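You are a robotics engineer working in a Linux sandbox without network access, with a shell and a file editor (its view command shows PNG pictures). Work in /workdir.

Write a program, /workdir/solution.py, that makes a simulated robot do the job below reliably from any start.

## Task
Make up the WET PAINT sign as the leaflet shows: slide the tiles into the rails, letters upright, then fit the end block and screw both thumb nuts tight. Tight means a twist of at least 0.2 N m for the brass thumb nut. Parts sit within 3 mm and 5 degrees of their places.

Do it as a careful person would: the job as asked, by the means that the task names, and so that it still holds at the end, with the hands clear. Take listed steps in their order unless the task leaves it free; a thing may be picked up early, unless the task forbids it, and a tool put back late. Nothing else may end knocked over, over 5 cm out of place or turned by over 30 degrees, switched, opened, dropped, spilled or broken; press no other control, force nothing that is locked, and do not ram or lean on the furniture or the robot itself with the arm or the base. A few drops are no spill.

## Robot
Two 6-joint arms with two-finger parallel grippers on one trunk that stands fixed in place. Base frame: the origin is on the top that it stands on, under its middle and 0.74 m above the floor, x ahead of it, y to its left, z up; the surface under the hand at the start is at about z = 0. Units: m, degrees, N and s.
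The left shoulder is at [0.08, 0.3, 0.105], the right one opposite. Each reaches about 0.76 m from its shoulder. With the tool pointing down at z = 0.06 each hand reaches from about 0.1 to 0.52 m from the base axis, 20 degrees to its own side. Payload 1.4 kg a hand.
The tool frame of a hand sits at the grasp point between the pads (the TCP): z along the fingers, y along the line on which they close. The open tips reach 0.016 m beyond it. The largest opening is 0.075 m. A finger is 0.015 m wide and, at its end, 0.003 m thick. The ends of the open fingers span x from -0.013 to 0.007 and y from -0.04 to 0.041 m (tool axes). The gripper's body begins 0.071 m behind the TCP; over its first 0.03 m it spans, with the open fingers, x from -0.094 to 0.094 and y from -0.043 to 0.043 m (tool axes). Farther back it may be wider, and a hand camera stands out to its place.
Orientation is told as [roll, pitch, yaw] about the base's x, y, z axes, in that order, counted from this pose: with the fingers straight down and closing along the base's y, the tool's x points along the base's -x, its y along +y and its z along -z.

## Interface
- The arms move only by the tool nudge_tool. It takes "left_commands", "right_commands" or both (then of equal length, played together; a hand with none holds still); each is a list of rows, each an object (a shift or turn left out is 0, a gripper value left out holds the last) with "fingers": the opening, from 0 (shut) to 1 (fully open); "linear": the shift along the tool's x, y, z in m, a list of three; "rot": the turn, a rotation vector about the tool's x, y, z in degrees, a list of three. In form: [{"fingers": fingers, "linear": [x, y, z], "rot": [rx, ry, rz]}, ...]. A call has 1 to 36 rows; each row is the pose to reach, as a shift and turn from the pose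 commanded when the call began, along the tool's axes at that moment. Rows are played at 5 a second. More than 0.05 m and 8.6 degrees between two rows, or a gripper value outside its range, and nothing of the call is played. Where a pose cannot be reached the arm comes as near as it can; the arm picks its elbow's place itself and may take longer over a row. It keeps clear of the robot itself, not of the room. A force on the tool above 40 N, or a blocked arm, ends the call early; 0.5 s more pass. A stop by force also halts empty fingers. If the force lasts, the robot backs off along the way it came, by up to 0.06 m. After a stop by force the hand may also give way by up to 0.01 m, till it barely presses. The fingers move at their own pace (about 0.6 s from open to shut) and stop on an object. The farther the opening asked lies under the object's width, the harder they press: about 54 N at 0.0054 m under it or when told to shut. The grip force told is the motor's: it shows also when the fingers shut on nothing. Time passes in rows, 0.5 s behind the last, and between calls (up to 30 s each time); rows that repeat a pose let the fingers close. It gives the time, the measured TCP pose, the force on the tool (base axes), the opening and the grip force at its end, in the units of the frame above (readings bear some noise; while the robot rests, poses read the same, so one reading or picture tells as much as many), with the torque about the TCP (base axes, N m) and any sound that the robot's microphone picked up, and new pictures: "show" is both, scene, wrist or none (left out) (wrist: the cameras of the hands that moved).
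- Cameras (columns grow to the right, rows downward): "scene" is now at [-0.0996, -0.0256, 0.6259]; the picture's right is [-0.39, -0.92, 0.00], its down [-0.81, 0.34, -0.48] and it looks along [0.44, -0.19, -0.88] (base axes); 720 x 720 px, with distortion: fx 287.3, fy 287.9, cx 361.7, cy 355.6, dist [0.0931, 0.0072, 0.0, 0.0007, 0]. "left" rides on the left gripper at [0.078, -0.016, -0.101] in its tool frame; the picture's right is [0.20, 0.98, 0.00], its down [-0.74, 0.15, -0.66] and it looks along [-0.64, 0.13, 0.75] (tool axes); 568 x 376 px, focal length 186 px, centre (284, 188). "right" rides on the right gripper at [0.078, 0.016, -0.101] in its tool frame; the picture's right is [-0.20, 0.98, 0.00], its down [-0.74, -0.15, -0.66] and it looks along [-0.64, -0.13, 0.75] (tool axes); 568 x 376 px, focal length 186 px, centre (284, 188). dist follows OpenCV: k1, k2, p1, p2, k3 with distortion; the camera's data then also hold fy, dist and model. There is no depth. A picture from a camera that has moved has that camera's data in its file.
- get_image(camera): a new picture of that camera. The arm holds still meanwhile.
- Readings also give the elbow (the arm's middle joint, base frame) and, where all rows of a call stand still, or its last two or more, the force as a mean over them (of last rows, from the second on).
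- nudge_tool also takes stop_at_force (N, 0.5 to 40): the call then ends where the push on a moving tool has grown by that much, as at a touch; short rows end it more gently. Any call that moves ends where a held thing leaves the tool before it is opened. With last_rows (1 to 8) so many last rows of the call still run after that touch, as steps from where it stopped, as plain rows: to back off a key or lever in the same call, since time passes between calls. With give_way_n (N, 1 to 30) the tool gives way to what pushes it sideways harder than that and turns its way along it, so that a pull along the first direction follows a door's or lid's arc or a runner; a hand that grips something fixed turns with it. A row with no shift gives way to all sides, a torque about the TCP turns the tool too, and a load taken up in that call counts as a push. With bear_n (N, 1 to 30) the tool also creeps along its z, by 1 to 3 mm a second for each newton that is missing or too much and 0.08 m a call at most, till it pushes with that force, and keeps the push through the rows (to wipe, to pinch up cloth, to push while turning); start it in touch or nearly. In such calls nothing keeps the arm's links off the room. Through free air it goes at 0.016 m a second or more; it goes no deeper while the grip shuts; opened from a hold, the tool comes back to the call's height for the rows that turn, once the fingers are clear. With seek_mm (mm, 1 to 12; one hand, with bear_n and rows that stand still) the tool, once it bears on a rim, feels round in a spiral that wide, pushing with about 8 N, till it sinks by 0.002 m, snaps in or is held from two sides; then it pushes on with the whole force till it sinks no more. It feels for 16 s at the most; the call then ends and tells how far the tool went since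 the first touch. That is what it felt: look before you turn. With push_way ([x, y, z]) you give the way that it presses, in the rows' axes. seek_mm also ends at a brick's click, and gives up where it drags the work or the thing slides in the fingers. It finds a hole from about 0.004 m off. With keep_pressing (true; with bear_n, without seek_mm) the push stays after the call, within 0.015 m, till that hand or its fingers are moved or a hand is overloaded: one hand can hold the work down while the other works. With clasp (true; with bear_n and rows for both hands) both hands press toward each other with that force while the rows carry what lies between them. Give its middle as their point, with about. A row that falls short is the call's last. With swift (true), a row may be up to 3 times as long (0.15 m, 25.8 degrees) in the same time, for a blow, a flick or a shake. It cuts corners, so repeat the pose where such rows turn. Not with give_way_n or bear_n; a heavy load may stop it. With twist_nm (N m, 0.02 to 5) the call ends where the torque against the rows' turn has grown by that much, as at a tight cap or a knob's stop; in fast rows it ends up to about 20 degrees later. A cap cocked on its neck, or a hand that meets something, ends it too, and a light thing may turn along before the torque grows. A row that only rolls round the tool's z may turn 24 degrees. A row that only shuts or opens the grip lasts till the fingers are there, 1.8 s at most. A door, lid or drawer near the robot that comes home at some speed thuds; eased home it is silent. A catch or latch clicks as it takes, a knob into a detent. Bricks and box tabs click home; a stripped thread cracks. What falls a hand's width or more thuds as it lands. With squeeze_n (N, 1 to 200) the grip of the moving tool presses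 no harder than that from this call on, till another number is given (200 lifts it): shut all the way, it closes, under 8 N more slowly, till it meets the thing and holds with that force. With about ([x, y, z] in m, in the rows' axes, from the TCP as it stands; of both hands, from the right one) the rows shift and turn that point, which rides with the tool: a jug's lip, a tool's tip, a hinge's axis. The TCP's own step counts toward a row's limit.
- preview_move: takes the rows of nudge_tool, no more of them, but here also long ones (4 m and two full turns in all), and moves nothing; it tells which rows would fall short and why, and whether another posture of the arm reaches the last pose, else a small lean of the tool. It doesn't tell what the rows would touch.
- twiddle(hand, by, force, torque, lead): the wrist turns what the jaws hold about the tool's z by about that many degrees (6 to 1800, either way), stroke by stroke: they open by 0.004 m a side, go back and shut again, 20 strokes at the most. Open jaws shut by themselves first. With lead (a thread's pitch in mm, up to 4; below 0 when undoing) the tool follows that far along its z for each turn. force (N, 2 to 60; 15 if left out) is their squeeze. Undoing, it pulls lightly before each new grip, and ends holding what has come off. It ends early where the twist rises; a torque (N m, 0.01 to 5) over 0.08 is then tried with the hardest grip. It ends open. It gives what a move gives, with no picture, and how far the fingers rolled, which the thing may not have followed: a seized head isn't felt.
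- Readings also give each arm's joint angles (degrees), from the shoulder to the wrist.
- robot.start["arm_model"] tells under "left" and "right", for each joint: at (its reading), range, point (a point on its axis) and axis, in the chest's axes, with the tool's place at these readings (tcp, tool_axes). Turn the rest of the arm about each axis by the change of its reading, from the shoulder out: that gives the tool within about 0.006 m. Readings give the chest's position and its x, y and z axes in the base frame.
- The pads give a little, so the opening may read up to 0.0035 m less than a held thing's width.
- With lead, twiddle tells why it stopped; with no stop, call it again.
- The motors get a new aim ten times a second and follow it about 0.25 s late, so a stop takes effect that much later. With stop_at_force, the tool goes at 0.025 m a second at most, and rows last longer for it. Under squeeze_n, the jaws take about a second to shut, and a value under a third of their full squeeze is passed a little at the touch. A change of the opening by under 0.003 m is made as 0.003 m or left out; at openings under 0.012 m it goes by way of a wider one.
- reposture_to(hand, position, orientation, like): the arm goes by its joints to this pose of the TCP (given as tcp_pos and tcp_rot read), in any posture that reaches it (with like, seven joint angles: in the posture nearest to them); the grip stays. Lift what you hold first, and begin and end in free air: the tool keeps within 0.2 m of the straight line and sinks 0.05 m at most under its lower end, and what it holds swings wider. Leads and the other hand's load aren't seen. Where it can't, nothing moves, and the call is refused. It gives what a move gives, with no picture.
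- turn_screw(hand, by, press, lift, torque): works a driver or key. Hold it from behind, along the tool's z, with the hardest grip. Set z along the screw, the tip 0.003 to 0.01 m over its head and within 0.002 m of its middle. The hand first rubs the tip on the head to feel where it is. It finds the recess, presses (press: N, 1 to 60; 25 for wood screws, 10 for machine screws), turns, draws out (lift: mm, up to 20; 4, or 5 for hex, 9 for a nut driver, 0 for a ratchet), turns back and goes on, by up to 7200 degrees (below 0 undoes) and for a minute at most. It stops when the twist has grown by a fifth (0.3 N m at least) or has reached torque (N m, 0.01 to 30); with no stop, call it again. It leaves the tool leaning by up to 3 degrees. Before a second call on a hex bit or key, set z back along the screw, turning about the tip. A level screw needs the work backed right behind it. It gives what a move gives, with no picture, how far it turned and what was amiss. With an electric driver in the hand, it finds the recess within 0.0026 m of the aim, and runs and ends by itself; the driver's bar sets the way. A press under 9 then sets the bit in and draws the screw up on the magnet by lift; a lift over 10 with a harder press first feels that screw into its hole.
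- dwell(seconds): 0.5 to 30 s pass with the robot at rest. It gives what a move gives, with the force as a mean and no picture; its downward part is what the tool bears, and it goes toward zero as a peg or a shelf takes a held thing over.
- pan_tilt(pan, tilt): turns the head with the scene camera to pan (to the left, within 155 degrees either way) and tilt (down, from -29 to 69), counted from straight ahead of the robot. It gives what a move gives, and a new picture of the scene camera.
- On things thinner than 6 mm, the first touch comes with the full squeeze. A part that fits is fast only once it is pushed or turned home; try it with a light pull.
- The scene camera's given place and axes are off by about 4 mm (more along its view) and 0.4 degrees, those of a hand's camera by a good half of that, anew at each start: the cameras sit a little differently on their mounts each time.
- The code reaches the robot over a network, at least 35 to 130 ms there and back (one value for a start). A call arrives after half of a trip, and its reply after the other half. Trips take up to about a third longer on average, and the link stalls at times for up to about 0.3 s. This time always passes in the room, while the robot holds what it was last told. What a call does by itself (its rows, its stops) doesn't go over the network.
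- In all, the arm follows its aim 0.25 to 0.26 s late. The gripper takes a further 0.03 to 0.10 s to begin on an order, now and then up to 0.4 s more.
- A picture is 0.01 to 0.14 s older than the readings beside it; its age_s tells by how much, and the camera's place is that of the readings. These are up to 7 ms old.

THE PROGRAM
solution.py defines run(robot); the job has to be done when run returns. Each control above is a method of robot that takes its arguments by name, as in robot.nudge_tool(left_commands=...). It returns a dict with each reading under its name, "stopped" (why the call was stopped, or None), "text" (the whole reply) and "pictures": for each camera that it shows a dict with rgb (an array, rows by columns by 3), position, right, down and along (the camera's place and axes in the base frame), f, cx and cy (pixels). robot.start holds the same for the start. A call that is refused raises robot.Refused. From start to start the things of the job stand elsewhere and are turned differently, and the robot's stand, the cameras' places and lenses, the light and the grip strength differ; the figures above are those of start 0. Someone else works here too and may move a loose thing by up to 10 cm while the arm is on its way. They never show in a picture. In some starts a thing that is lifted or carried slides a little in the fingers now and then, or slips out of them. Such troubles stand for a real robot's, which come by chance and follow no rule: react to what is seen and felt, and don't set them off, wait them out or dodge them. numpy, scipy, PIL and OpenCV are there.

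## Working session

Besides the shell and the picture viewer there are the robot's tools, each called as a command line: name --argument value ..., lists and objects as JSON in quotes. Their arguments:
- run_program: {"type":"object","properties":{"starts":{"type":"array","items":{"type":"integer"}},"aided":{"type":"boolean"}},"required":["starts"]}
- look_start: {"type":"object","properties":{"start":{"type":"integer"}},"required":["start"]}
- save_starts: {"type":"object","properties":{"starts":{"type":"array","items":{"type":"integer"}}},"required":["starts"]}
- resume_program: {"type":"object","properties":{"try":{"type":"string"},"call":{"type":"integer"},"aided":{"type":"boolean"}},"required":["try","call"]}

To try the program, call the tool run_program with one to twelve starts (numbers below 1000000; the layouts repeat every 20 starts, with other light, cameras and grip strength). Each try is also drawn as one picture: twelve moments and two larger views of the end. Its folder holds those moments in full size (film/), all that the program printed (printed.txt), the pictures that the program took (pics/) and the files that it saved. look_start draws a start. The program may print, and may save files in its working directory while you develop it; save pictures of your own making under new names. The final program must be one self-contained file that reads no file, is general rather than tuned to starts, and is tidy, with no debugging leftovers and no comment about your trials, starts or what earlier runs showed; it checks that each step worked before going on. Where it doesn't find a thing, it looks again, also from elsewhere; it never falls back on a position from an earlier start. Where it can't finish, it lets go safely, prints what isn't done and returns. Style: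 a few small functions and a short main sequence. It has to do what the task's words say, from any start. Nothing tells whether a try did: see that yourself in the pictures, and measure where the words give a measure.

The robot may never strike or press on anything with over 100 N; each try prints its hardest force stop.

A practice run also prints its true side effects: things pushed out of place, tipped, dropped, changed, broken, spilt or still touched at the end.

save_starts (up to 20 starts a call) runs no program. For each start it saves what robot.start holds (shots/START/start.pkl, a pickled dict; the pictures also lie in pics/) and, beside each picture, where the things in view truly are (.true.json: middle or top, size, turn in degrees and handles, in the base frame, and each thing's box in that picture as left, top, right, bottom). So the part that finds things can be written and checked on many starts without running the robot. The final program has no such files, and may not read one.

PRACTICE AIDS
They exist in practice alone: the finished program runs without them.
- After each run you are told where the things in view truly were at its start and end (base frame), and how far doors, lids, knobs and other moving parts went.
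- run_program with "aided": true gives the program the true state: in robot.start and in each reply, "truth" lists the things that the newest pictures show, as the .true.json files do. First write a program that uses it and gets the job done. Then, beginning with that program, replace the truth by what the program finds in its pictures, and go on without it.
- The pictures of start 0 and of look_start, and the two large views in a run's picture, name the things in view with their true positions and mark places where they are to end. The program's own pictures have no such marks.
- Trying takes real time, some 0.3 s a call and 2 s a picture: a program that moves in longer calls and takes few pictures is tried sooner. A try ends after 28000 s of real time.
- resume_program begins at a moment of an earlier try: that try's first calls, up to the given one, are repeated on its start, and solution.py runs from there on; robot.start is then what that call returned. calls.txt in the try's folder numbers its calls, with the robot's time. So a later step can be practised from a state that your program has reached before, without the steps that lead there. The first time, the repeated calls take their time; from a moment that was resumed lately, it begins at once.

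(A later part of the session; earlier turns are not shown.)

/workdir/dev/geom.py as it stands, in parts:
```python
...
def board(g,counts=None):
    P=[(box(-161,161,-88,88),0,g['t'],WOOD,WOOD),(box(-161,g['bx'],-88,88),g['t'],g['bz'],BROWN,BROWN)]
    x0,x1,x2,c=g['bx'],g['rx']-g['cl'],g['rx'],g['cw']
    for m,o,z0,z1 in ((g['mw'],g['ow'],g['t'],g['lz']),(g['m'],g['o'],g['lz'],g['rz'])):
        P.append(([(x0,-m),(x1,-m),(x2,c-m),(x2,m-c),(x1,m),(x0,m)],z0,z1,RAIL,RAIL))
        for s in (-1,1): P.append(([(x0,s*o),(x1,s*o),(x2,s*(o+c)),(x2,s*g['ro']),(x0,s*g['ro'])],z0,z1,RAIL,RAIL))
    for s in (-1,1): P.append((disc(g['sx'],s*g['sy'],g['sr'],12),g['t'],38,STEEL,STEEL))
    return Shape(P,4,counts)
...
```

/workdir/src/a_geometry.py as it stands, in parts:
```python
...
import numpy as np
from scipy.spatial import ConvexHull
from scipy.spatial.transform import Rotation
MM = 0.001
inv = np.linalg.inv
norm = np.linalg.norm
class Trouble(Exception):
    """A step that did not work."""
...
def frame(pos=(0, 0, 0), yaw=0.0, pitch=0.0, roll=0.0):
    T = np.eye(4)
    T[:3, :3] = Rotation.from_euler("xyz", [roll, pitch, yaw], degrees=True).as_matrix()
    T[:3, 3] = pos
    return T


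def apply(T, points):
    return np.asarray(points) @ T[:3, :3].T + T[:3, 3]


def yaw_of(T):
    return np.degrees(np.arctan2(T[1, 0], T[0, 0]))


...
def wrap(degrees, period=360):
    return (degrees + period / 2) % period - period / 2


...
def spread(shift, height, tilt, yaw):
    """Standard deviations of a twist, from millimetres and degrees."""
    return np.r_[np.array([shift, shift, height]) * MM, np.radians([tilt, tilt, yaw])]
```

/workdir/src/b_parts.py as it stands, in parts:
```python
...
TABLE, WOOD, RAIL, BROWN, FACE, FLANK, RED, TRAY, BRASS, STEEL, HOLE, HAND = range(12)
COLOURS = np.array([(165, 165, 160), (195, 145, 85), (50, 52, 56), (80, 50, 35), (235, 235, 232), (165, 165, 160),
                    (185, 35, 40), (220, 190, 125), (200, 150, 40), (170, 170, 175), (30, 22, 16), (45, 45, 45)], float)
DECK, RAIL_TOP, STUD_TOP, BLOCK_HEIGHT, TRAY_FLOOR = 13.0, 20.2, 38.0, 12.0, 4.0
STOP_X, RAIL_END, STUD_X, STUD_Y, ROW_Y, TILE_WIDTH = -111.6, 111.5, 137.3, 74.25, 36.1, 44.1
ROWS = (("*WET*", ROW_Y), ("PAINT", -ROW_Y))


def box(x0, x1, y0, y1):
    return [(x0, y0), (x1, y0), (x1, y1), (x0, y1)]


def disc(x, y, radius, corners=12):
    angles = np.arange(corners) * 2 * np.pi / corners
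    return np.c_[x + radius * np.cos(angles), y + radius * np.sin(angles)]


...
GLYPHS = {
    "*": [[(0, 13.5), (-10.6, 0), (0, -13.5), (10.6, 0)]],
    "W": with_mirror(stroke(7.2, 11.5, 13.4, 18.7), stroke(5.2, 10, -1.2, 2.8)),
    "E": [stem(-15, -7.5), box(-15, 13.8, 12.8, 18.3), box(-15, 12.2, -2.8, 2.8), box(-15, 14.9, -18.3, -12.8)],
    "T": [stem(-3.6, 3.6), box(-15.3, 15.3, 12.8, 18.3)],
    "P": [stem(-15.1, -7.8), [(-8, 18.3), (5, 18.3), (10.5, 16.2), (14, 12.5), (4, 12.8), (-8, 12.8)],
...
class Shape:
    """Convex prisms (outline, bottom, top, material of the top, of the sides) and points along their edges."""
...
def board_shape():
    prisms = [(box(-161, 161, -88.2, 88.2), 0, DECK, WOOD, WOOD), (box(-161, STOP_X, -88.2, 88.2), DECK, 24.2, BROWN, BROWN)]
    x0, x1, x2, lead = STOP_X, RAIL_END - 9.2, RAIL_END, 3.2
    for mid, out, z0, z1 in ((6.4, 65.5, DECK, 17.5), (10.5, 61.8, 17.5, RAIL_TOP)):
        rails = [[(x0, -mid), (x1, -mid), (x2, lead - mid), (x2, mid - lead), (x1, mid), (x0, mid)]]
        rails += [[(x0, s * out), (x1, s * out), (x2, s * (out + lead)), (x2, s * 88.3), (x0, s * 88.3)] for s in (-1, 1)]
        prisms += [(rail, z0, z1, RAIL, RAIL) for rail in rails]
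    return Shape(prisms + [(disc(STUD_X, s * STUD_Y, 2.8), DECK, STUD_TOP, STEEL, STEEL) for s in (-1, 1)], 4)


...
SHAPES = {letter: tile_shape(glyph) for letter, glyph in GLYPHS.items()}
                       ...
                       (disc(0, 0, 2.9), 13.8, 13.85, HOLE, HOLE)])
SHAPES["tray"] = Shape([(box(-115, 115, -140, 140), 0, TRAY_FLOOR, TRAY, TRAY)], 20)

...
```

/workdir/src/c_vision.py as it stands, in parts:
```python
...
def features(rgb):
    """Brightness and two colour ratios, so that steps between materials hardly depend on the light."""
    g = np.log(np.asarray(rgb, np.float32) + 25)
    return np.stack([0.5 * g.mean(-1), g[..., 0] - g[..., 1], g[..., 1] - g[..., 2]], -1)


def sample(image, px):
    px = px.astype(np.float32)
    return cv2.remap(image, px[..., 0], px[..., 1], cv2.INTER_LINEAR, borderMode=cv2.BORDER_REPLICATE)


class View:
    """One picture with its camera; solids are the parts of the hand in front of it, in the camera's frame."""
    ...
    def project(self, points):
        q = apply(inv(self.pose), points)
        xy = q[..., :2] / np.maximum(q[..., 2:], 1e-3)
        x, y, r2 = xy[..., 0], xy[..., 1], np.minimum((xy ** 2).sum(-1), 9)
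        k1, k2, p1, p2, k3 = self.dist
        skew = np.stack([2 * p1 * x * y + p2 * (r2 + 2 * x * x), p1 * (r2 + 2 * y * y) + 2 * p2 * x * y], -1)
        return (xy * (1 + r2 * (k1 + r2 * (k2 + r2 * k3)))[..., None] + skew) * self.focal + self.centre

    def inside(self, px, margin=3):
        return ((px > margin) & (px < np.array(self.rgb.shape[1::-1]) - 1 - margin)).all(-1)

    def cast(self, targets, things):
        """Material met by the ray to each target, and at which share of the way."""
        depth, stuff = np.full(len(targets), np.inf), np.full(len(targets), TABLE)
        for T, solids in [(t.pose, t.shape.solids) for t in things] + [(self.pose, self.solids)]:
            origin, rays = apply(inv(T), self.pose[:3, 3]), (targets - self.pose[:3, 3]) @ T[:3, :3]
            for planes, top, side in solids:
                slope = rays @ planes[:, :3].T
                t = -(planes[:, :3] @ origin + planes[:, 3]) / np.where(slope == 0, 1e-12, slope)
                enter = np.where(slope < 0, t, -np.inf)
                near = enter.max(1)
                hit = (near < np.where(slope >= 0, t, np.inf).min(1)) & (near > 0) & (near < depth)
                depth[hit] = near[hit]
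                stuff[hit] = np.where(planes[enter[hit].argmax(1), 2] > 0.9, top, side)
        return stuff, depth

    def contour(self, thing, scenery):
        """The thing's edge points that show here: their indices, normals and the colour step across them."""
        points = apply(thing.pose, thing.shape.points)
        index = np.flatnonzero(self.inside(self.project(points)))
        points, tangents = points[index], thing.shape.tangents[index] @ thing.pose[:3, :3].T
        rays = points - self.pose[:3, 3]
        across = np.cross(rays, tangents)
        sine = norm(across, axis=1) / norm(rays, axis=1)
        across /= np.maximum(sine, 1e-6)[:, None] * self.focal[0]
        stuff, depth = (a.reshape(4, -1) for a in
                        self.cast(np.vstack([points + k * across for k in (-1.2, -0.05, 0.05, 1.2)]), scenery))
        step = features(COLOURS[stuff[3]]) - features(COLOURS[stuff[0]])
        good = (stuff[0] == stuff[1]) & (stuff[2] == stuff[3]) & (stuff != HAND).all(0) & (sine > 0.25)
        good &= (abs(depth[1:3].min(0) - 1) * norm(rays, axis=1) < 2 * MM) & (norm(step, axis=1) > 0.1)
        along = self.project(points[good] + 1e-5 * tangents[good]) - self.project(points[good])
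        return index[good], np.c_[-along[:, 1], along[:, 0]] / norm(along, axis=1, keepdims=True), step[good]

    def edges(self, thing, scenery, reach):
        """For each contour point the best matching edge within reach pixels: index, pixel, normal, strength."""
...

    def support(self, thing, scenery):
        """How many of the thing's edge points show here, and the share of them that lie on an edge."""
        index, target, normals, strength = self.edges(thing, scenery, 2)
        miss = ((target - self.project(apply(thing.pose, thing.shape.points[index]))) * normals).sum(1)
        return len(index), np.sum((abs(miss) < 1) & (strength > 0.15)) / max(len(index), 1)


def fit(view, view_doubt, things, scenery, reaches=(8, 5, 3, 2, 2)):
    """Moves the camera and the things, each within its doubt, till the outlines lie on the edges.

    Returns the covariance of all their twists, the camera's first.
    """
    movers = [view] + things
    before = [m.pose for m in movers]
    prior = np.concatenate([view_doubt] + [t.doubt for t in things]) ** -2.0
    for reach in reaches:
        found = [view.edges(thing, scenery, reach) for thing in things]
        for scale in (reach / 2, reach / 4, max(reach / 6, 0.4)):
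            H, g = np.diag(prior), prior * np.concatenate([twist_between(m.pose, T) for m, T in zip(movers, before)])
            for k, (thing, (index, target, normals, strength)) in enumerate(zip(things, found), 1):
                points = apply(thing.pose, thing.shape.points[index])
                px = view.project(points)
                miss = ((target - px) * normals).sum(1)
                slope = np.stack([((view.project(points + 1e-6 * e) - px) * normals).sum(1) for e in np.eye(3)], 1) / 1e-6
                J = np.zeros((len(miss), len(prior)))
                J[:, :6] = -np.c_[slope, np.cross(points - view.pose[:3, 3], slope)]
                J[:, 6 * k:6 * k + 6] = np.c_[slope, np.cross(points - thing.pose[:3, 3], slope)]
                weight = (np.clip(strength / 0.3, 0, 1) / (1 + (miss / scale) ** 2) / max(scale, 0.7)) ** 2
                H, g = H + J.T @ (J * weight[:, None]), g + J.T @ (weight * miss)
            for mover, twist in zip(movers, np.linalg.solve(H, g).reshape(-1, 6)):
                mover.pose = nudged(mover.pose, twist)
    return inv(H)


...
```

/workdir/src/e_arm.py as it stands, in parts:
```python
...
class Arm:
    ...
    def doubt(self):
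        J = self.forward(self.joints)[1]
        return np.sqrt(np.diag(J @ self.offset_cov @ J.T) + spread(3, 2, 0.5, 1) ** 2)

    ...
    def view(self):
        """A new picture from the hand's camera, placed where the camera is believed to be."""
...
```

View /workdir/tmp/v.png

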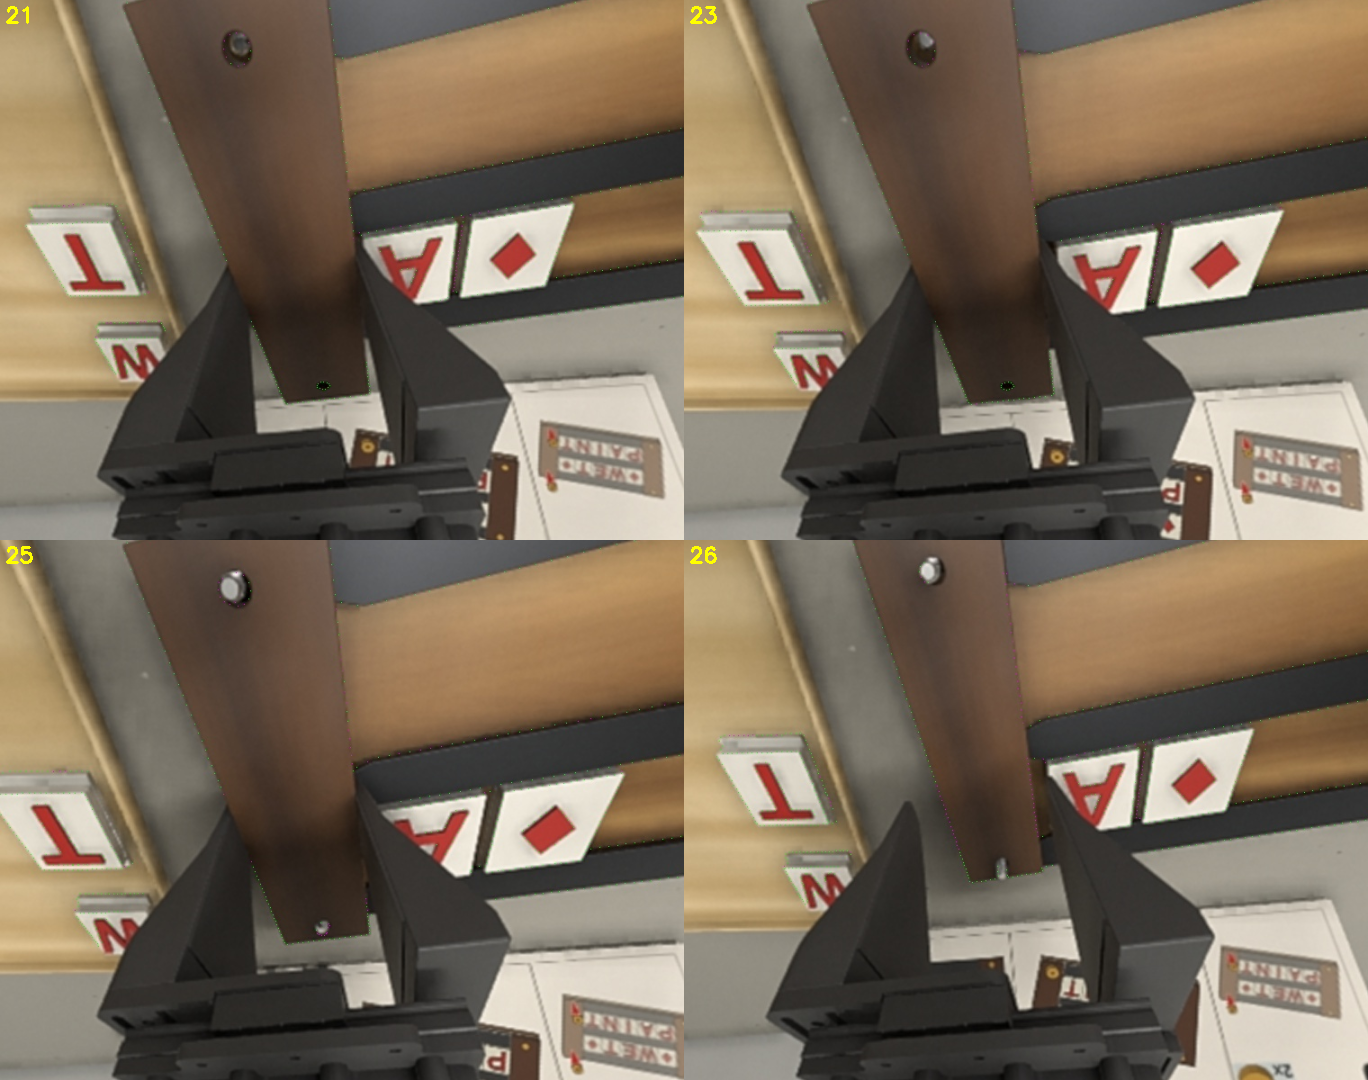

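```bash
cd /workdir && python3 - <<'EOF'
import re
p='src/b_parts.py'; s=open(p).read()
s=s.replace("""DECK, RAIL_TOP, STUD_TOP, BLOCK_HEIGHT, TRAY_FLOOR = 13.0, 20.2, 38.0, 12.0, 4.0
STOP_X, RAIL_END, STUD_X, STUD_Y, ROW_Y, TILE_WIDTH = -111.6, 111.5, 137.3, 74.25, 36.1, 44.1
ROWS = (("*WET*", ROW_Y), ("PAINT", -ROW_Y))
""","""DECK, RAIL_TOP, STUD_TOP, BLOCK_HEIGHT = 13.6, 20.8, 38.0, 12.0
STOP_X, RAIL_END, STUD_X, STUD_Y, ROW_Y, TILE_WIDTH = -111.6, 111.5, 137.3, 74.25, 36.1, 44.1
ROWS = (("*WET*", ROW_Y), ("PAINT", -ROW_Y))
SYMMETRY = {"*": 180, "I": 180, "N": 180, "block": 180, "nut": 1}
""")
s=s.replace("DECK, 24.2, BROWN","DECK, 24.8, BROWN").replace("((6.4, 65.5, DECK, 17.5), (10.5, 61.8, 17.5, RAIL_TOP))","((6.4, 65.5, DECK, 18.1), (10.5, 61.8, 18.1, RAIL_TOP))")
s=s[:s.index('SHAPES["tray"]')]+'''SHAPES["tray"] = Shape([(box(-115, 115, -140, 140), 0, 4, TRAY, TRAY)]
                       + [(box(s * 111, s * 115, -140, 140), 4, 13, TRAY, TRAY) for s in (-1, 1)]
                       + [(box(-115, 115, s * 136, s * 140), 4, 13, TRAY, TRAY) for s in (-1, 1)], 12)


class Thing:
    """A part, where it is believed to be, and by how much that may be off."""

    def __init__(self, kind, pose=np.eye(4)):
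        self.kind, self.shape, self.pose = kind, SHAPES[kind], pose
        self.doubt = level(5, 3)

    def foot(self, share=1.0):
        """Nine points spread over its underside, in its own frame."""
        return np.array(list(itertools.product((-0.5, 0, 0.5), (-0.5, 0, 0.5), [0]))) * self.shape.size * share


def cast(origin, targets, bodies):
    """Material met by the ray to each target, and at which share of the way; bodies are (pose, solids)."""
    depth, stuff = np.full(len(targets), np.inf), np.full(len(targets), TABLE)
    for T, solids in bodies:
        start, rays = apply(inv(T), origin), (targets - origin) @ T[:3, :3]
        for planes, top, side in solids:
            slope = rays @ planes[:, :3].T
            t = -(planes[:, :3] @ start + planes[:, 3]) / np.where(slope == 0, 1e-12, slope)
            enter = np.where(slope < 0, t, -np.inf)
            near = enter.max(1)
            hit = (near < np.where(slope >= 0, t, np.inf).min(1)) & (near > 0) & (near < depth)
            depth[hit] = near[hit]
            stuff[hit] = np.where(planes[enter[hit].argmax(1), 2] > 0.9, top, side)
    return stuff, depth


def clearance(points, things):
    """How far each point is at least from the things; below zero inside one."""
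    gap = np.full(points.shape[:-1], np.inf)
    for thing in things:
        own = apply(inv(thing.pose), points)
        for planes, _, _ in thing.shape.solids:
            gap = np.minimum(gap, (own @ planes[:, :3].T + planes[:, 3]).max(-1))
    return gap
'''
open(p,'w').write(s)

p='src/a_geometry.py'; s=open(p).read()
s=s.replace("from scipy.spatial import ConvexHull","from scipy.optimize import linear_sum_assignment\nfrom scipy.spatial import ConvexHull")
s=s.rstrip()+'''


def level(shift, yaw):
    """The same for a thing that is known to lie flat."""
    return spread(shift, 0.1, 0.05, yaw)
'''
s=s.replace('''def apply(T, points):
    return np.asarray(points) @ T[:3, :3].T + T[:3, 3]
''','''def apply(T, points):
    return np.asarray(points) @ np.swapaxes(T[..., :3, :3], -1, -2) + (T[:3, 3] if T.ndim == 2 else T[..., None, :3, 3])
''')
open(p,'w').write(s)

p='src/c_vision.py'; s=open(p).read()
a=s.index("    def cast(self"); b=s.index("    def contour(")
s=s[:a]+s[b:]
s=s.replace("""        stuff, depth = (a.reshape(4, -1) for a in
                        self.cast(np.vstack([points + k * across for k in (-1.2, -0.05, 0.05, 1.2)]), scenery))
""","""        targets = np.vstack([points + k * across for k in (-1.2, -0.05, 0.05, 1.2)])
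        bodies = [(t.pose, t.shape.solids) for t in scenery] + [(self.pose, self.solids)]
        stuff, depth = (a.reshape(4, -1) for a in cast(self.pose[:3, 3], targets, bodies))
""")
a=s.index("    def support("); b=s.index("def fit(")
s=s[:a]+'''    def support(self, thing, scenery):
        """The share of the thing's outline that lies on edges, along its worse direction; None if little shows."""
        index, target, normals, strength = self.edges(thing, scenery, 2)
        if len(index) < 15:
            return None
        miss = ((target - self.project(apply(thing.pose, thing.shape.points[index]))) * normals).sum(1)
        met, across = (abs(miss) < 1.2) & (strength > 0.15), abs(thing.shape.tangents[index, 0]) < 0.7
        return min([met.mean()] + [part.mean() for part in (met[across], met[~across]) if len(part) >= 25])


'''+s[b:]
open(p,'w').write(s)
EOF
cat > src/d_find.py <<'EOF'


# ---------------------------------------------------------------- finding things

def plan_of(things, cell, margin):
    """How the things look from above, in the frame of the first, as features."""
    half = np.round((things[0].shape.size[:2] / 2 + margin) / cell).astype(int)
    fine = np.zeros((*(4 * (2 * half[::-1] + 1)), 3), np.float32)
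    fine[:] = (COLOURS[TABLE] + COLOURS[TRAY]) / 2
    for thing in things:
        for outline, _, _, top, _ in thing.shape.prisms:
            corners = apply(inv(things[0].pose) @ thing.pose, np.c_[outline, np.zeros(len(outline))] * MM)[:, :2]
            cv2.fillPoly(fine, [np.round((corners / cell + half) * 4 + 1.5).astype(np.int32)], COLOURS[top].tolist())
    return features(cv2.GaussianBlur(cv2.resize(fine, None, fx=0.25, fy=0.25, interpolation=cv2.INTER_AREA), (0, 0), 0.6))


def best_match(view, things, centre, radius):
    """Score and pose where the first of the things, with the others riding on it, fits best about a centre."""
    size, kind = things[0].shape.size, things[0].kind
    cell = max(2 * MM, size.max() / 70)
    plan = plan_of(things, cell, 0 if kind in GLYPHS else 7 * MM)
    steps, half = int(radius / cell), np.array(plan.shape[1::-1]) // 2
    grid = np.dstack(np.meshgrid(*[np.arange(-steps - h, steps + h + 1) * cell for h in half], [13 * MM]))
    grain = np.random.default_rng(0).normal(0, 0.02, grid.shape).astype(np.float32)
    found = []
    for yaw in np.arange(0, SYMMETRY.get(kind, 360), 5) - 180:
        chart = sample(view.feat, view.project(apply(frame(centre, yaw), grid))) + grain
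        _, score, _, at = cv2.minMaxLoc(cv2.matchTemplate(chart, plan, cv2.TM_CCOEFF_NORMED))
        found.append((score, frame(centre, yaw) @ frame((*(np.array(at) - steps) * cell, 0))))
    return max(found, key=lambda match: match[0])


def patches(view, material, smallest, longest, hidden=()):
    """Patches of a material's colour within the arms' range, off the hidden things: middle, size (mm), turn."""
    grid = np.dstack(np.meshgrid(np.arange(-50, 600, 2), np.arange(-800, 750, 2), [13])) * MM
    px = view.project(grid)
    chart, shown = sample(view.feat, px), view.inside(px)
    grey = shown & (norm(chart[..., 1:], axis=-1) < 0.2)
    light, redder, yellower = np.moveaxis(chart - (np.median(chart[grey], axis=0) if grey.any() else 0), -1, 0)
    mask = shown & {RED: redder - yellower > 0.3,
                    BRASS: yellower - redder > 0.42,
                    BROWN: (redder > 0.13) & (abs(yellower - 0.2) < 0.22) & (light < -0.08),
                    TRAY: (yellower > 0.14) & (redder < 0.28) & (light > -0.15)}[material]
    for thing in hidden:
        mask &= (abs(apply(inv(thing.pose), grid)) > thing.shape.size / 2 + 10 * MM)[..., :2].any(-1)
    count, labels, stats, _ = cv2.connectedComponentsWithStats(mask.astype(np.uint8))
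    boxes = [cv2.minAreaRect((grid[labels == k][:, :2] / MM).astype(np.float32))
             for k in range(1, count) if stats[k, cv2.CC_STAT_AREA] * 4 > smallest]
    return [(np.r_[middle, 0] * MM, size, turn) for middle, size, turn in boxes if max(size) < longest]


def trays_in(view, board):
    found = patches(view, TRAY, 15000, 320, [board])
    return [Thing("tray", frame(middle, turn + 90 * (size[0] > size[1]))) for middle, size, turn in found if min(size) > 190]


def tiles_in(view):
    """The tiles that show, each red patch given the letter that suits it best among those of the sign."""
    letters = ROWS[0][0] + ROWS[1][0]
    tried = [{letter: best_match(view, [Thing(letter)], middle, 8 * MM) for letter in GLYPHS}
             for middle, _, _ in patches(view, RED, 140, 64)]
    scores = np.array([[spot[letter][0] for letter in letters] for spot in tried]).reshape(-1, len(letters))
    return [Thing(letters[k], tried[i][letters[k]][1]) for i, k in zip(*linear_sum_assignment(scores, maximize=True))
            if scores[i, k] > max(0.6, scores[i].max() - 0.06)]


def parts_in(view, board):
    """The tiles, block and nuts that show, as if they lay on the table."""
    parts = tiles_in(view)
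    for kind, count, least, found in (("nut", 2, 0.7, patches(view, BRASS, 150, 60)),
                                      ("block", 1, 0.45, patches(view, BROWN, 3000, 260, [board]))):
        tried = sorted((best_match(view, [Thing(kind)], middle, 14 * MM) for middle, _, _ in found), key=lambda m: -m[0])
        parts += [Thing(kind, pose) for score, pose in tried[:count] if score > least]
    return parts


class Bench:
    """What is known to be on the table: the board with the parts fitted to it, the trays and the loose parts."""

    def __init__(self):
        self.board, self.fitted, self.trays, self.loose = Thing("board"), [], [], []

    @property
    def things(self):
        return [self.board] + self.fitted + self.trays + self.loose

    def seat(self, x, y, z):
        """The pose of a part at this place on the board (mm)."""
        return self.board.pose @ frame(np.array([x, y, z]) * MM)

    def place_of(self, thing):
        """Where on the board a thing is (mm), and how it is turned against it."""
        T = inv(self.board.pose) @ thing.pose
        return *(T[:3, 3] / MM), yaw_of(T)

    def survey(self, view):
        """Finds everything anew in a picture of the whole table."""
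        score, pose = best_match(view, [self.board] + self.fitted, (0.3, 0, 0), 0.4)
        if score < 0.5:
            raise Trouble("the board is not to be seen")
        shift = pose @ inv(self.board.pose)
        for thing in [self.board] + self.fitted:
            thing.pose, thing.doubt = shift @ thing.pose, level(5, 3)
        self.trays, self.loose = trays_in(view, self.board), []
        self.add_parts(view)
        flat = [thing for thing in self.things if thing.doubt[2] < MM]
        fit(view, np.full(6, 1e-6), flat, self.things, (3, 2, 2))

    def add_parts(self, view):
        """Adds the parts that a picture shows and that are not known yet."""
        known = self.fitted + self.loose
        for part in parts_in(view, self.board):
            self.lay(part, view.pose[:3, 3])
            same = [thing for thing in known if thing.kind == part.kind
                    and norm(thing.pose[:2, 3] - part.pose[:2, 3]) < 1.3 * part.shape.size[0]]
            if same:
                known.remove(min(same, key=lambda thing: norm(thing.pose[:2, 3] - part.pose[:2, 3])))
            else:
                self.loose.append(part)

    def lay(self, part, eye):
        """Moves a part along the line of sight, from the table onto what lies under it."""
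        sky = part.pose[:3, 3] + (0, 0, 1)
        bodies = [(thing.pose, thing.shape.solids) for thing in [self.board] + self.trays]
        heights = 1 - np.minimum(cast(sky, apply(part.pose, part.foot(0.5)), bodies)[1], 1)
        part.pose = frame((eye - part.pose[:3, 3]) * np.median(heights) / eye[2]) @ part.pose
        if np.median(heights) > 6 * MM:
            part.doubt = spread(6, 5, 6, 4)
EOF
cat > dev/t_find.py <<'EOF'
import sys,pickle,glob,time
exec(''.join(open('/workdir/src/'+f).read() for f in ('a_geometry.py','b_parts.py','c_vision.py','d_find.py')))
def kind(n): return 'board' if 'board' in n else 'tray' if 'tray' in n else 'block' if n=='end block' else 'nut' if 'nut' in n else ('*' if 'diamond' in n else n.split()[1].upper()) if 'tile' in n else None
rs=[(f[18:25],pickle.load(open(f,'rb'))[0][1]) for f in sorted(glob.glob('/workdir/runs/013*/log.pkl'))]
if len(sys.argv)>1:
    import json; rs=[]
    for n in range(20):
        r=pickle.load(open(f'/workdir/shots/{n}/start.pkl','rb')); r['truth']=json.load(open(glob.glob(f'/workdir/shots/{n}/pics/*scene.true.json')[0]))['things']; rs.append((n,r))
for f,r in rs:
    v=View(r['pictures']['scene']); T=[(kind(x['name']),x) for x in r['truth']]
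    def err(k,p):
        c=[x for kk,x in T if kk==k]
        if not c: return '?'
        x=min(c,key=lambda x:norm(x['centre'][:2]-p[:2,3])); return '%d/%d%s'%(norm(x['centre'][:2]-p[:2,3])*1000,wrap(yaw_of(p)-x['yaw'],{'nut':1,'tray':180,'block':180}.get(k,360)),'' if abs(p[2,3]-x['foot_top_z'][0])<1e-3 else 'Z')
    t0=time.time(); b=Bench()
    try: b.survey(v)
    except Trouble as e: print(f,e); continue
    print(f,len(b.things),len([k for k,_ in T if k]),' '.join('%s:%s'%(t.kind,err(t.kind,t.pose)) for t in b.things),'(%.1fs)'%(time.time()-t0))
EOF
python3 dev/t_find.py; python3 dev/t_find.py all
```

```text
start22 14 15 board:4/0 tray:13/0 tray:753/-18 *:9/0 A:8/0 T:7/0 W:8/0 N:1/0 *:1/0 T:1/0 P:2/0 E:2/0 I:1/0 block:25/0 (5.2s)
start23 14 15 board:4/0 tray:750/6 tray:5/0 *:6/-1 A:6/-1 T:5/-1 W:6/0 T:4/0 N:5/-1 *:6/0 P:5/0 E:5/0 I:6/0 block:6/0 (5.1s)
start27 14 15 board:3/0 tray:5/0 tray:754/1 A:5/0 *:4/0 W:4/0 T:4/0 N:5/0 *:6/0 T:5/0 E:6/0 I:7/0 P:5/0 block:6/0 (5.2s)
start29 14 15 board:5/0 tray:705/-5 tray:7/0 *:2/-1 A:2/0 T:2/0 W:2/-1 T:8/0 N:8/0 *:8/0 P:9/0 E:9/0 I:9/0 block:2/-1 (5.0s)
start36 14 15 board:10/0 tray:741/7 tray:13/0 A:10/0 *:9/0 W:10/0 T:9/0 *:11/0 N:11/0 T:9/0 I:12/0 E:11/0 P:9/0 block:10/0 (5.3s)
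start37 14 15 board:3/0 tray:4/0 tray:715/1 *:3/0 A:5/0 T:3/0 W:5/0 T:6/0 N:7/0 *:7/0 P:7/0 E:8/0 I:8/0 block:5/0 (5.1s)
0 13 16 board:3/0 tray:5/0 tray:4/0 A:3/0 *:3/-27 W:2/0 T:2/0 T:3/0 N:4/0 *:4/0 P:3/0 E:4/0 I:4/0 (5.2s)
1 13 16 board:5/0 tray:11/0 tray:5/0 A:12/0 *:12/0 W:11/0 T:11/0 T:5/0 N:5/0 *:6/0 P:5/0 E:5/0 I:6/0 (5.1s)
2 12 16 board:6/0 tray:4/0 *:8/-63Z T:9/1Z W:9/0Z N:4/0 *:5/0 T:3/0 E:4/0 P:4/0 I:5/0 block:1072/25Z (4.8s)
3 11 16 board:9/0 tray:9/0 *:10/0 A:10/0 T:9/0 W:10/0 N:8/0Z *:9/0Z I:178/-1Z nut:9/0 block:9/0 (3.8s)
4 11 15 board:10/0 tray:7/0 A:11/0Z W:11/0Z T:10/0Z T:6/0 N:8/0 *:9/0 P:7/0 E:7/0 I:9/0 (4.5s)
5 13 16 board:3/0 tray:14/0 tray:3/0 A:5/-1 W:4/-1 T:4/-1 T:3/0 N:3/0 *:2/0 P:3/0 E:3/0 I:2/0 block:1074/21Z (4.8s)
6 13 16 board:5/0 tray:24/0 tray:12/0 A:8/0 T:7/0 W:8/0 *:10/0 N:9/0 T:8/0 I:11/0 E:10/0 P:9/0 block:1216/48Z (4.7s)
7 10 15 board:5/0 tray:4/0 A:10/0Z W:9/0Z T:8/0Z N:5/0 *:5/0 T:4/0 E:5/0 I:5/0 (4.0s)
8 14 16 board:6/0 tray:7/0 tray:6/0 *:7/-1 A:9/0 T:7/-1 W:8/-1 N:6/-1 *:6/1 T:5/0 E:6/0 P:5/0 I:7/0 block:3/2 (5.1s)
9 11 16 board:6/0 tray:8/0 *:8/0 A:8/0 T:8/0 W:8/0 T:8/0Z N:9/0Z *:9/0Z nut:7/0 block:9/0 (3.7s)
10 13 16 board:3/0 tray:4/0 A:3/0Z *:3/0Z W:3/0Z T:3/0Z T:3/0 N:4/0 *:4/1 E:4/0 I:5/0 nut:3/0 block:18/-3Z (5.0s)
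11 12 15 board:5/0 tray:2/0 A:10/0Z T:8/0Z W:10/0Z N:2/0 *:3/1 T:3/0 P:2/0 E:3/0 I:3/1 block:1160/44Z (4.5s)
12 14 16 board:4/0 tray:8/0 tray:10/0 A:8/0 *:6/0 W:7/0 T:6/0 N:7/0 *:9/0 T:6/0 E:7/0 I:9/0 P:7/0 block:1059/42Z (5.0s)
13 12 16 board:4/0 tray:9/0 A:4/0Z *:4/0Z W:3/0Z T:3/0Z N:6/0 T:6/0 *:7/0 P:7/1 E:7/1 I:8/1 (4.9s)
14 14 16 board:8/0 tray:10/0 tray:5/0 *:13/-4 A:16/0 T:12/-1 W:13/0 T:2/-1 N:3/0 *:4/0 P:2/0 E:3/0 I:4/0 block:1073/22Z (4.9s)
15 14 15 board:2/0 tray:2/0 tray:2/0 *:4/0 A:4/0 T:3/0 W:3/0 *:1/0 N:2/0 T:3/0 I:1/0 E:2/0 P:3/0 block:1194/41Z (4.9s)
16 11 15 board:5/0 tray:7/0 A:7/0 *:6/0 W:7/0 T:6/0 *:5/0Z N:4/0Z I:168/1Z nut:5/0 block:7/0 (3.6s)
17 13 16 board:2/0 tray:3/0 *:4/-1Z A:5/-1Z T:5/-1Z W:6/0Z T:2/0 N:2/0 *:3/1 P:3/0 E:3/0 I:3/0 block:18/-20Z (4.9s)
18 11 15 board:8/0 tray:5/0 A:11/0Z T:10/0Z W:10/0Z *:6/0 N:7/0 T:7/0 I:6/0 E:8/0 P:7/0 (4.4s)
19 13 16 board:9/0 tray:14/0 A:10/0Z *:9/0Z W:10/0Z T:9/0Z *:12/0 N:11/0 T:10/0 I:13/-1 E:12/0 P:10/0 block:12/-21Z (4.9s)
```

```bash
cd /workdir && cat > dev/t_col.py <<'EOF'
import sys,pickle,glob,time
exec(''.join(open('/workdir/src/'+f).read() for f in ('a_geometry.py','b_parts.py','c_vision.py','d_find.py')))
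np.set_printoptions(precision=2,suppress=True,linewidth=200)
ims=[]
for f in sorted(glob.glob('/workdir/runs/013*/log.pkl')):
    r=pickle.load(open(f,'rb'))[0][1]; v=View(r['pictures']['scene']); b=Bench(); b.survey(v)
    grid = np.dstack(np.meshgrid(np.arange(-50, 600, 2), np.arange(-800, 750, 2), [13])) * MM
    ch=sample(v.feat,v.project(grid)); med=np.median(ch[norm(ch[...,1:],axis=-1)<.2],axis=0)
    out=[]
    for x in r['truth']:
        if 'nut' in x['name']:
            s,p=best_match(v,[Thing('nut')],np.r_[x['centre'][:2],0],.014)
            c=sample(v.feat,v.project(apply(p,np.c_[disc(0,0,7),np.full(12,13)]*MM))[None])[0]-med; out.append('nut %.2f %s'%(s,np.median(c,0)))
        if x['name']=='end block':
            s,p=best_match(v,[Thing('block')],np.r_[x['centre'][:2],0],.03)
            c=sample(v.feat,v.project(apply(p,np.c_[np.zeros(12),np.linspace(-60,60,12),np.full(12,13)]*MM))[None])[0]-med; out.append('block %.2f %s %s'%(s,c.min(0),c.max(0)))
    print(med,out,[(np.round(m[:2],2),np.round(s)) for m,s,t in patches(v,BROWN,3000,260,[b.board])])
    d=ch-med; ims.append(np.clip(np.dstack([d[...,0]*200+128,d[...,1]*400+50,d[...,2]*300+50]),0,255).astype(np.uint8).transpose(1,0,2)[::-1,::-1])
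cv2.imwrite('/workdir/tmp/v.png',np.vstack([np.hstack(ims[:2]),np.hstack(ims[2:4])]))
EOF
python3 dev/t_col.py
```

```text
[ 2.44 -0.02  0.02] ['block 0.64 [-0.29  0.2   0.15] [-0.24  0.25  0.2 ]', 'nut 0.86 [-0.12  0.18  0.55]', 'nut 0.86 [-0.09  0.18  0.57]'] [(array([ 0.34, -0.73]), array([ 53., 178.])), (array([ 0.38, -0.6 ]), array([187.,  68.]))]
[ 2.48 -0.01  0.  ] ['block 0.64 [-0.29  0.2   0.14] [-0.28  0.23  0.17]', 'nut 0.85 [-0.04  0.18  0.55]', 'nut 0.89 [-0.01  0.18  0.59]'] [(array([ 0.43, -0.36]), array([186.,  62.])), (array([0.42, 0.71]), array([238.,  84.]))]
[2.47 0.   0.02] ['block 0.60 [-0.33  0.21  0.13] [-0.31  0.24  0.2 ]', 'nut 0.81 [-0.2   0.22  0.61]', 'nut 0.88 [-0.08  0.19  0.57]'] [(array([ 0.29, -0.68]), array([ 72., 222.])), (array([ 0.31, -0.53]), array([ 59., 186.]))]
[ 2.5  -0.01  0.03] ['block 0.73 [-0.31  0.19  0.13] [-0.29  0.23  0.16]', 'nut 0.83 [-0.11  0.19  0.6 ]', 'nut 0.87 [0.02 0.17 0.58]'] [(array([ 0.42, -0.34]), array([186.,  63.])), (array([0.42, 0.71]), array([228.,  78.]))]
[2.48 0.   0.02] ['block 0.65 [-0.31  0.19  0.13] [-0.28  0.24  0.17]', 'nut 0.83 [-0.1   0.19  0.59]', 'nut 0.85 [0.05 0.17 0.59]'] [(array([ 0.34, -0.37]), array([ 65., 187.])), (array([0.41, 0.7 ]), array([236.,  90.]))]
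[2.47 0.03 0.05] ['block 0.58 [-0.31  0.19  0.14] [-0.29  0.23  0.18]', 'nut 0.88 [-0.08  0.19  0.58]', 'nut 0.87 [-0.08  0.19  0.55]'] [(array([ 0.4 , -0.45]), array([187.,  67.]))]
```

```bash
cd /workdir && python3 - <<'EOF'
p='src/d_find.py'; s=open(p).read()
s=s.replace("""for h in half], [13 * MM]))""","""for h in half], [height]))""")
s=s.replace("""    cell = max(2 * MM, size.max() / 70)
""","""    cell, height = max(2 * MM, size.max() / 70), {"block": 6, "nut": 9, "board": 17}.get(kind, 12) * MM
""")
s=s.replace("BRASS: yellower - redder > 0.42,","BRASS: (yellower > 0.45) & (redder < 0.3),")
s=s.replace("""(("nut", 2, 0.7, patches(view, BRASS, 150, 60)),
                                      ("block", 1, 0.45, patches(view, BROWN, 3000, 260, [board]))):""","""(("nut", 2, 0.7, patches(view, BRASS, 120, 70)),
                                      ("block", 1, 0.55, patches(view, BROWN, 4000, 230, [board]))):""")
s=s.replace("middle, 14 * MM) for middle, _, _ in found","middle, 22 * MM) for middle, _, _ in found")
open(p,'w').write(s)
EOF
python3 dev/t_find.py | sed 's/ [A-Z*]:[0-9]*\/-*[01]//g'; python3 dev/t_find.py all| sed 's/ [A-Z*]:[0-9]*\/-*[01]Z*//g'
```

```text
start22 16 15 board:4/0 tray:13/0 tray:753/-18 nut:4/0 nut:6/0 block:10/0 (5.5s)
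start23 16 15 board:4/0 tray:750/6 tray:5/0 nut:4/0 nut:4/0 block:6/0 (5.3s)
start27 16 15 board:3/0 tray:5/0 tray:754/1 nut:4/0 nut:4/0 block:6/0 (5.4s)
start29 16 15 board:5/0 tray:705/-5 tray:7/0 W:2/-2 nut:4/0 nut:3/0 block:3/0 (5.4s)
start36 16 15 board:10/0 tray:741/7 tray:13/0 nut:7/0 nut:9/0 block:9/0 (5.2s)
start37 16 15 board:4/0 tray:4/0 tray:715/1 nut:2/0 nut:3/0 block:5/0 (5.2s)
0 13 16 board:3/0 tray:5/0 tray:4/0 *:3/-27 (5.1s)
1 14 16 board:5/0 tray:11/0 tray:5/0 nut:11/0 (5.0s)
2 13 16 board:6/0 tray:4/0 *:8/-63Z nut:7/0 nut:6/0 (4.8s)
3 11 16 board:9/0 tray:9/0 nut:9/0 nut:9/0 (3.7s)
4 12 15 board:10/0 tray:7/0 nut:10/0 (4.3s)
5 15 16 board:3/0 tray:14/0 tray:3/0 nut:4/0 nut:5/0 block:1075/23Z (4.8s)
6 14 16 board:5/0 tray:24/0 tray:12/0 nut:4/0 nut:5/0 (4.7s)
7 11 15 board:5/0 tray:4/0 nut:4/0 (3.7s)
8 14 16 board:6/0 tray:7/0 tray:6/0 nut:7/0 (4.8s)
9 12 16 board:6/0 tray:8/0 nut:7/0 nut:7/0 block:1046/-4Z (3.6s)
10 13 16 board:3/0 tray:4/0 nut:3/0 nut:2/0 (4.6s)
11 11 15 board:5/0 tray:2/0 (4.1s)
12 15 16 board:4/0 tray:8/0 tray:10/0 nut:5/0 block:1065/26Z (4.7s)
13 14 16 board:4/0 tray:9/0 nut:3/0 block:1128/52Z (4.5s)
14 14 16 board:8/0 tray:10/0 tray:5/0 nut:6/0 (4.5s)
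15 14 15 board:2/0 tray:2/0 tray:2/0 nut:3/0 (4.9s)
16 12 15 board:5/0 tray:7/0 nut:5/0 nut:5/0 block:7/0 (3.6s)
17 14 16 board:2/0 tray:3/0 nut:0/0 nut:0/0 (5.0s)
18 12 15 board:8/0 tray:5/0 nut:7/0 (4.4s)
19 14 16 board:13/0 tray:14/0 nut:11/0 nut:8/0Z (5.1s)
```

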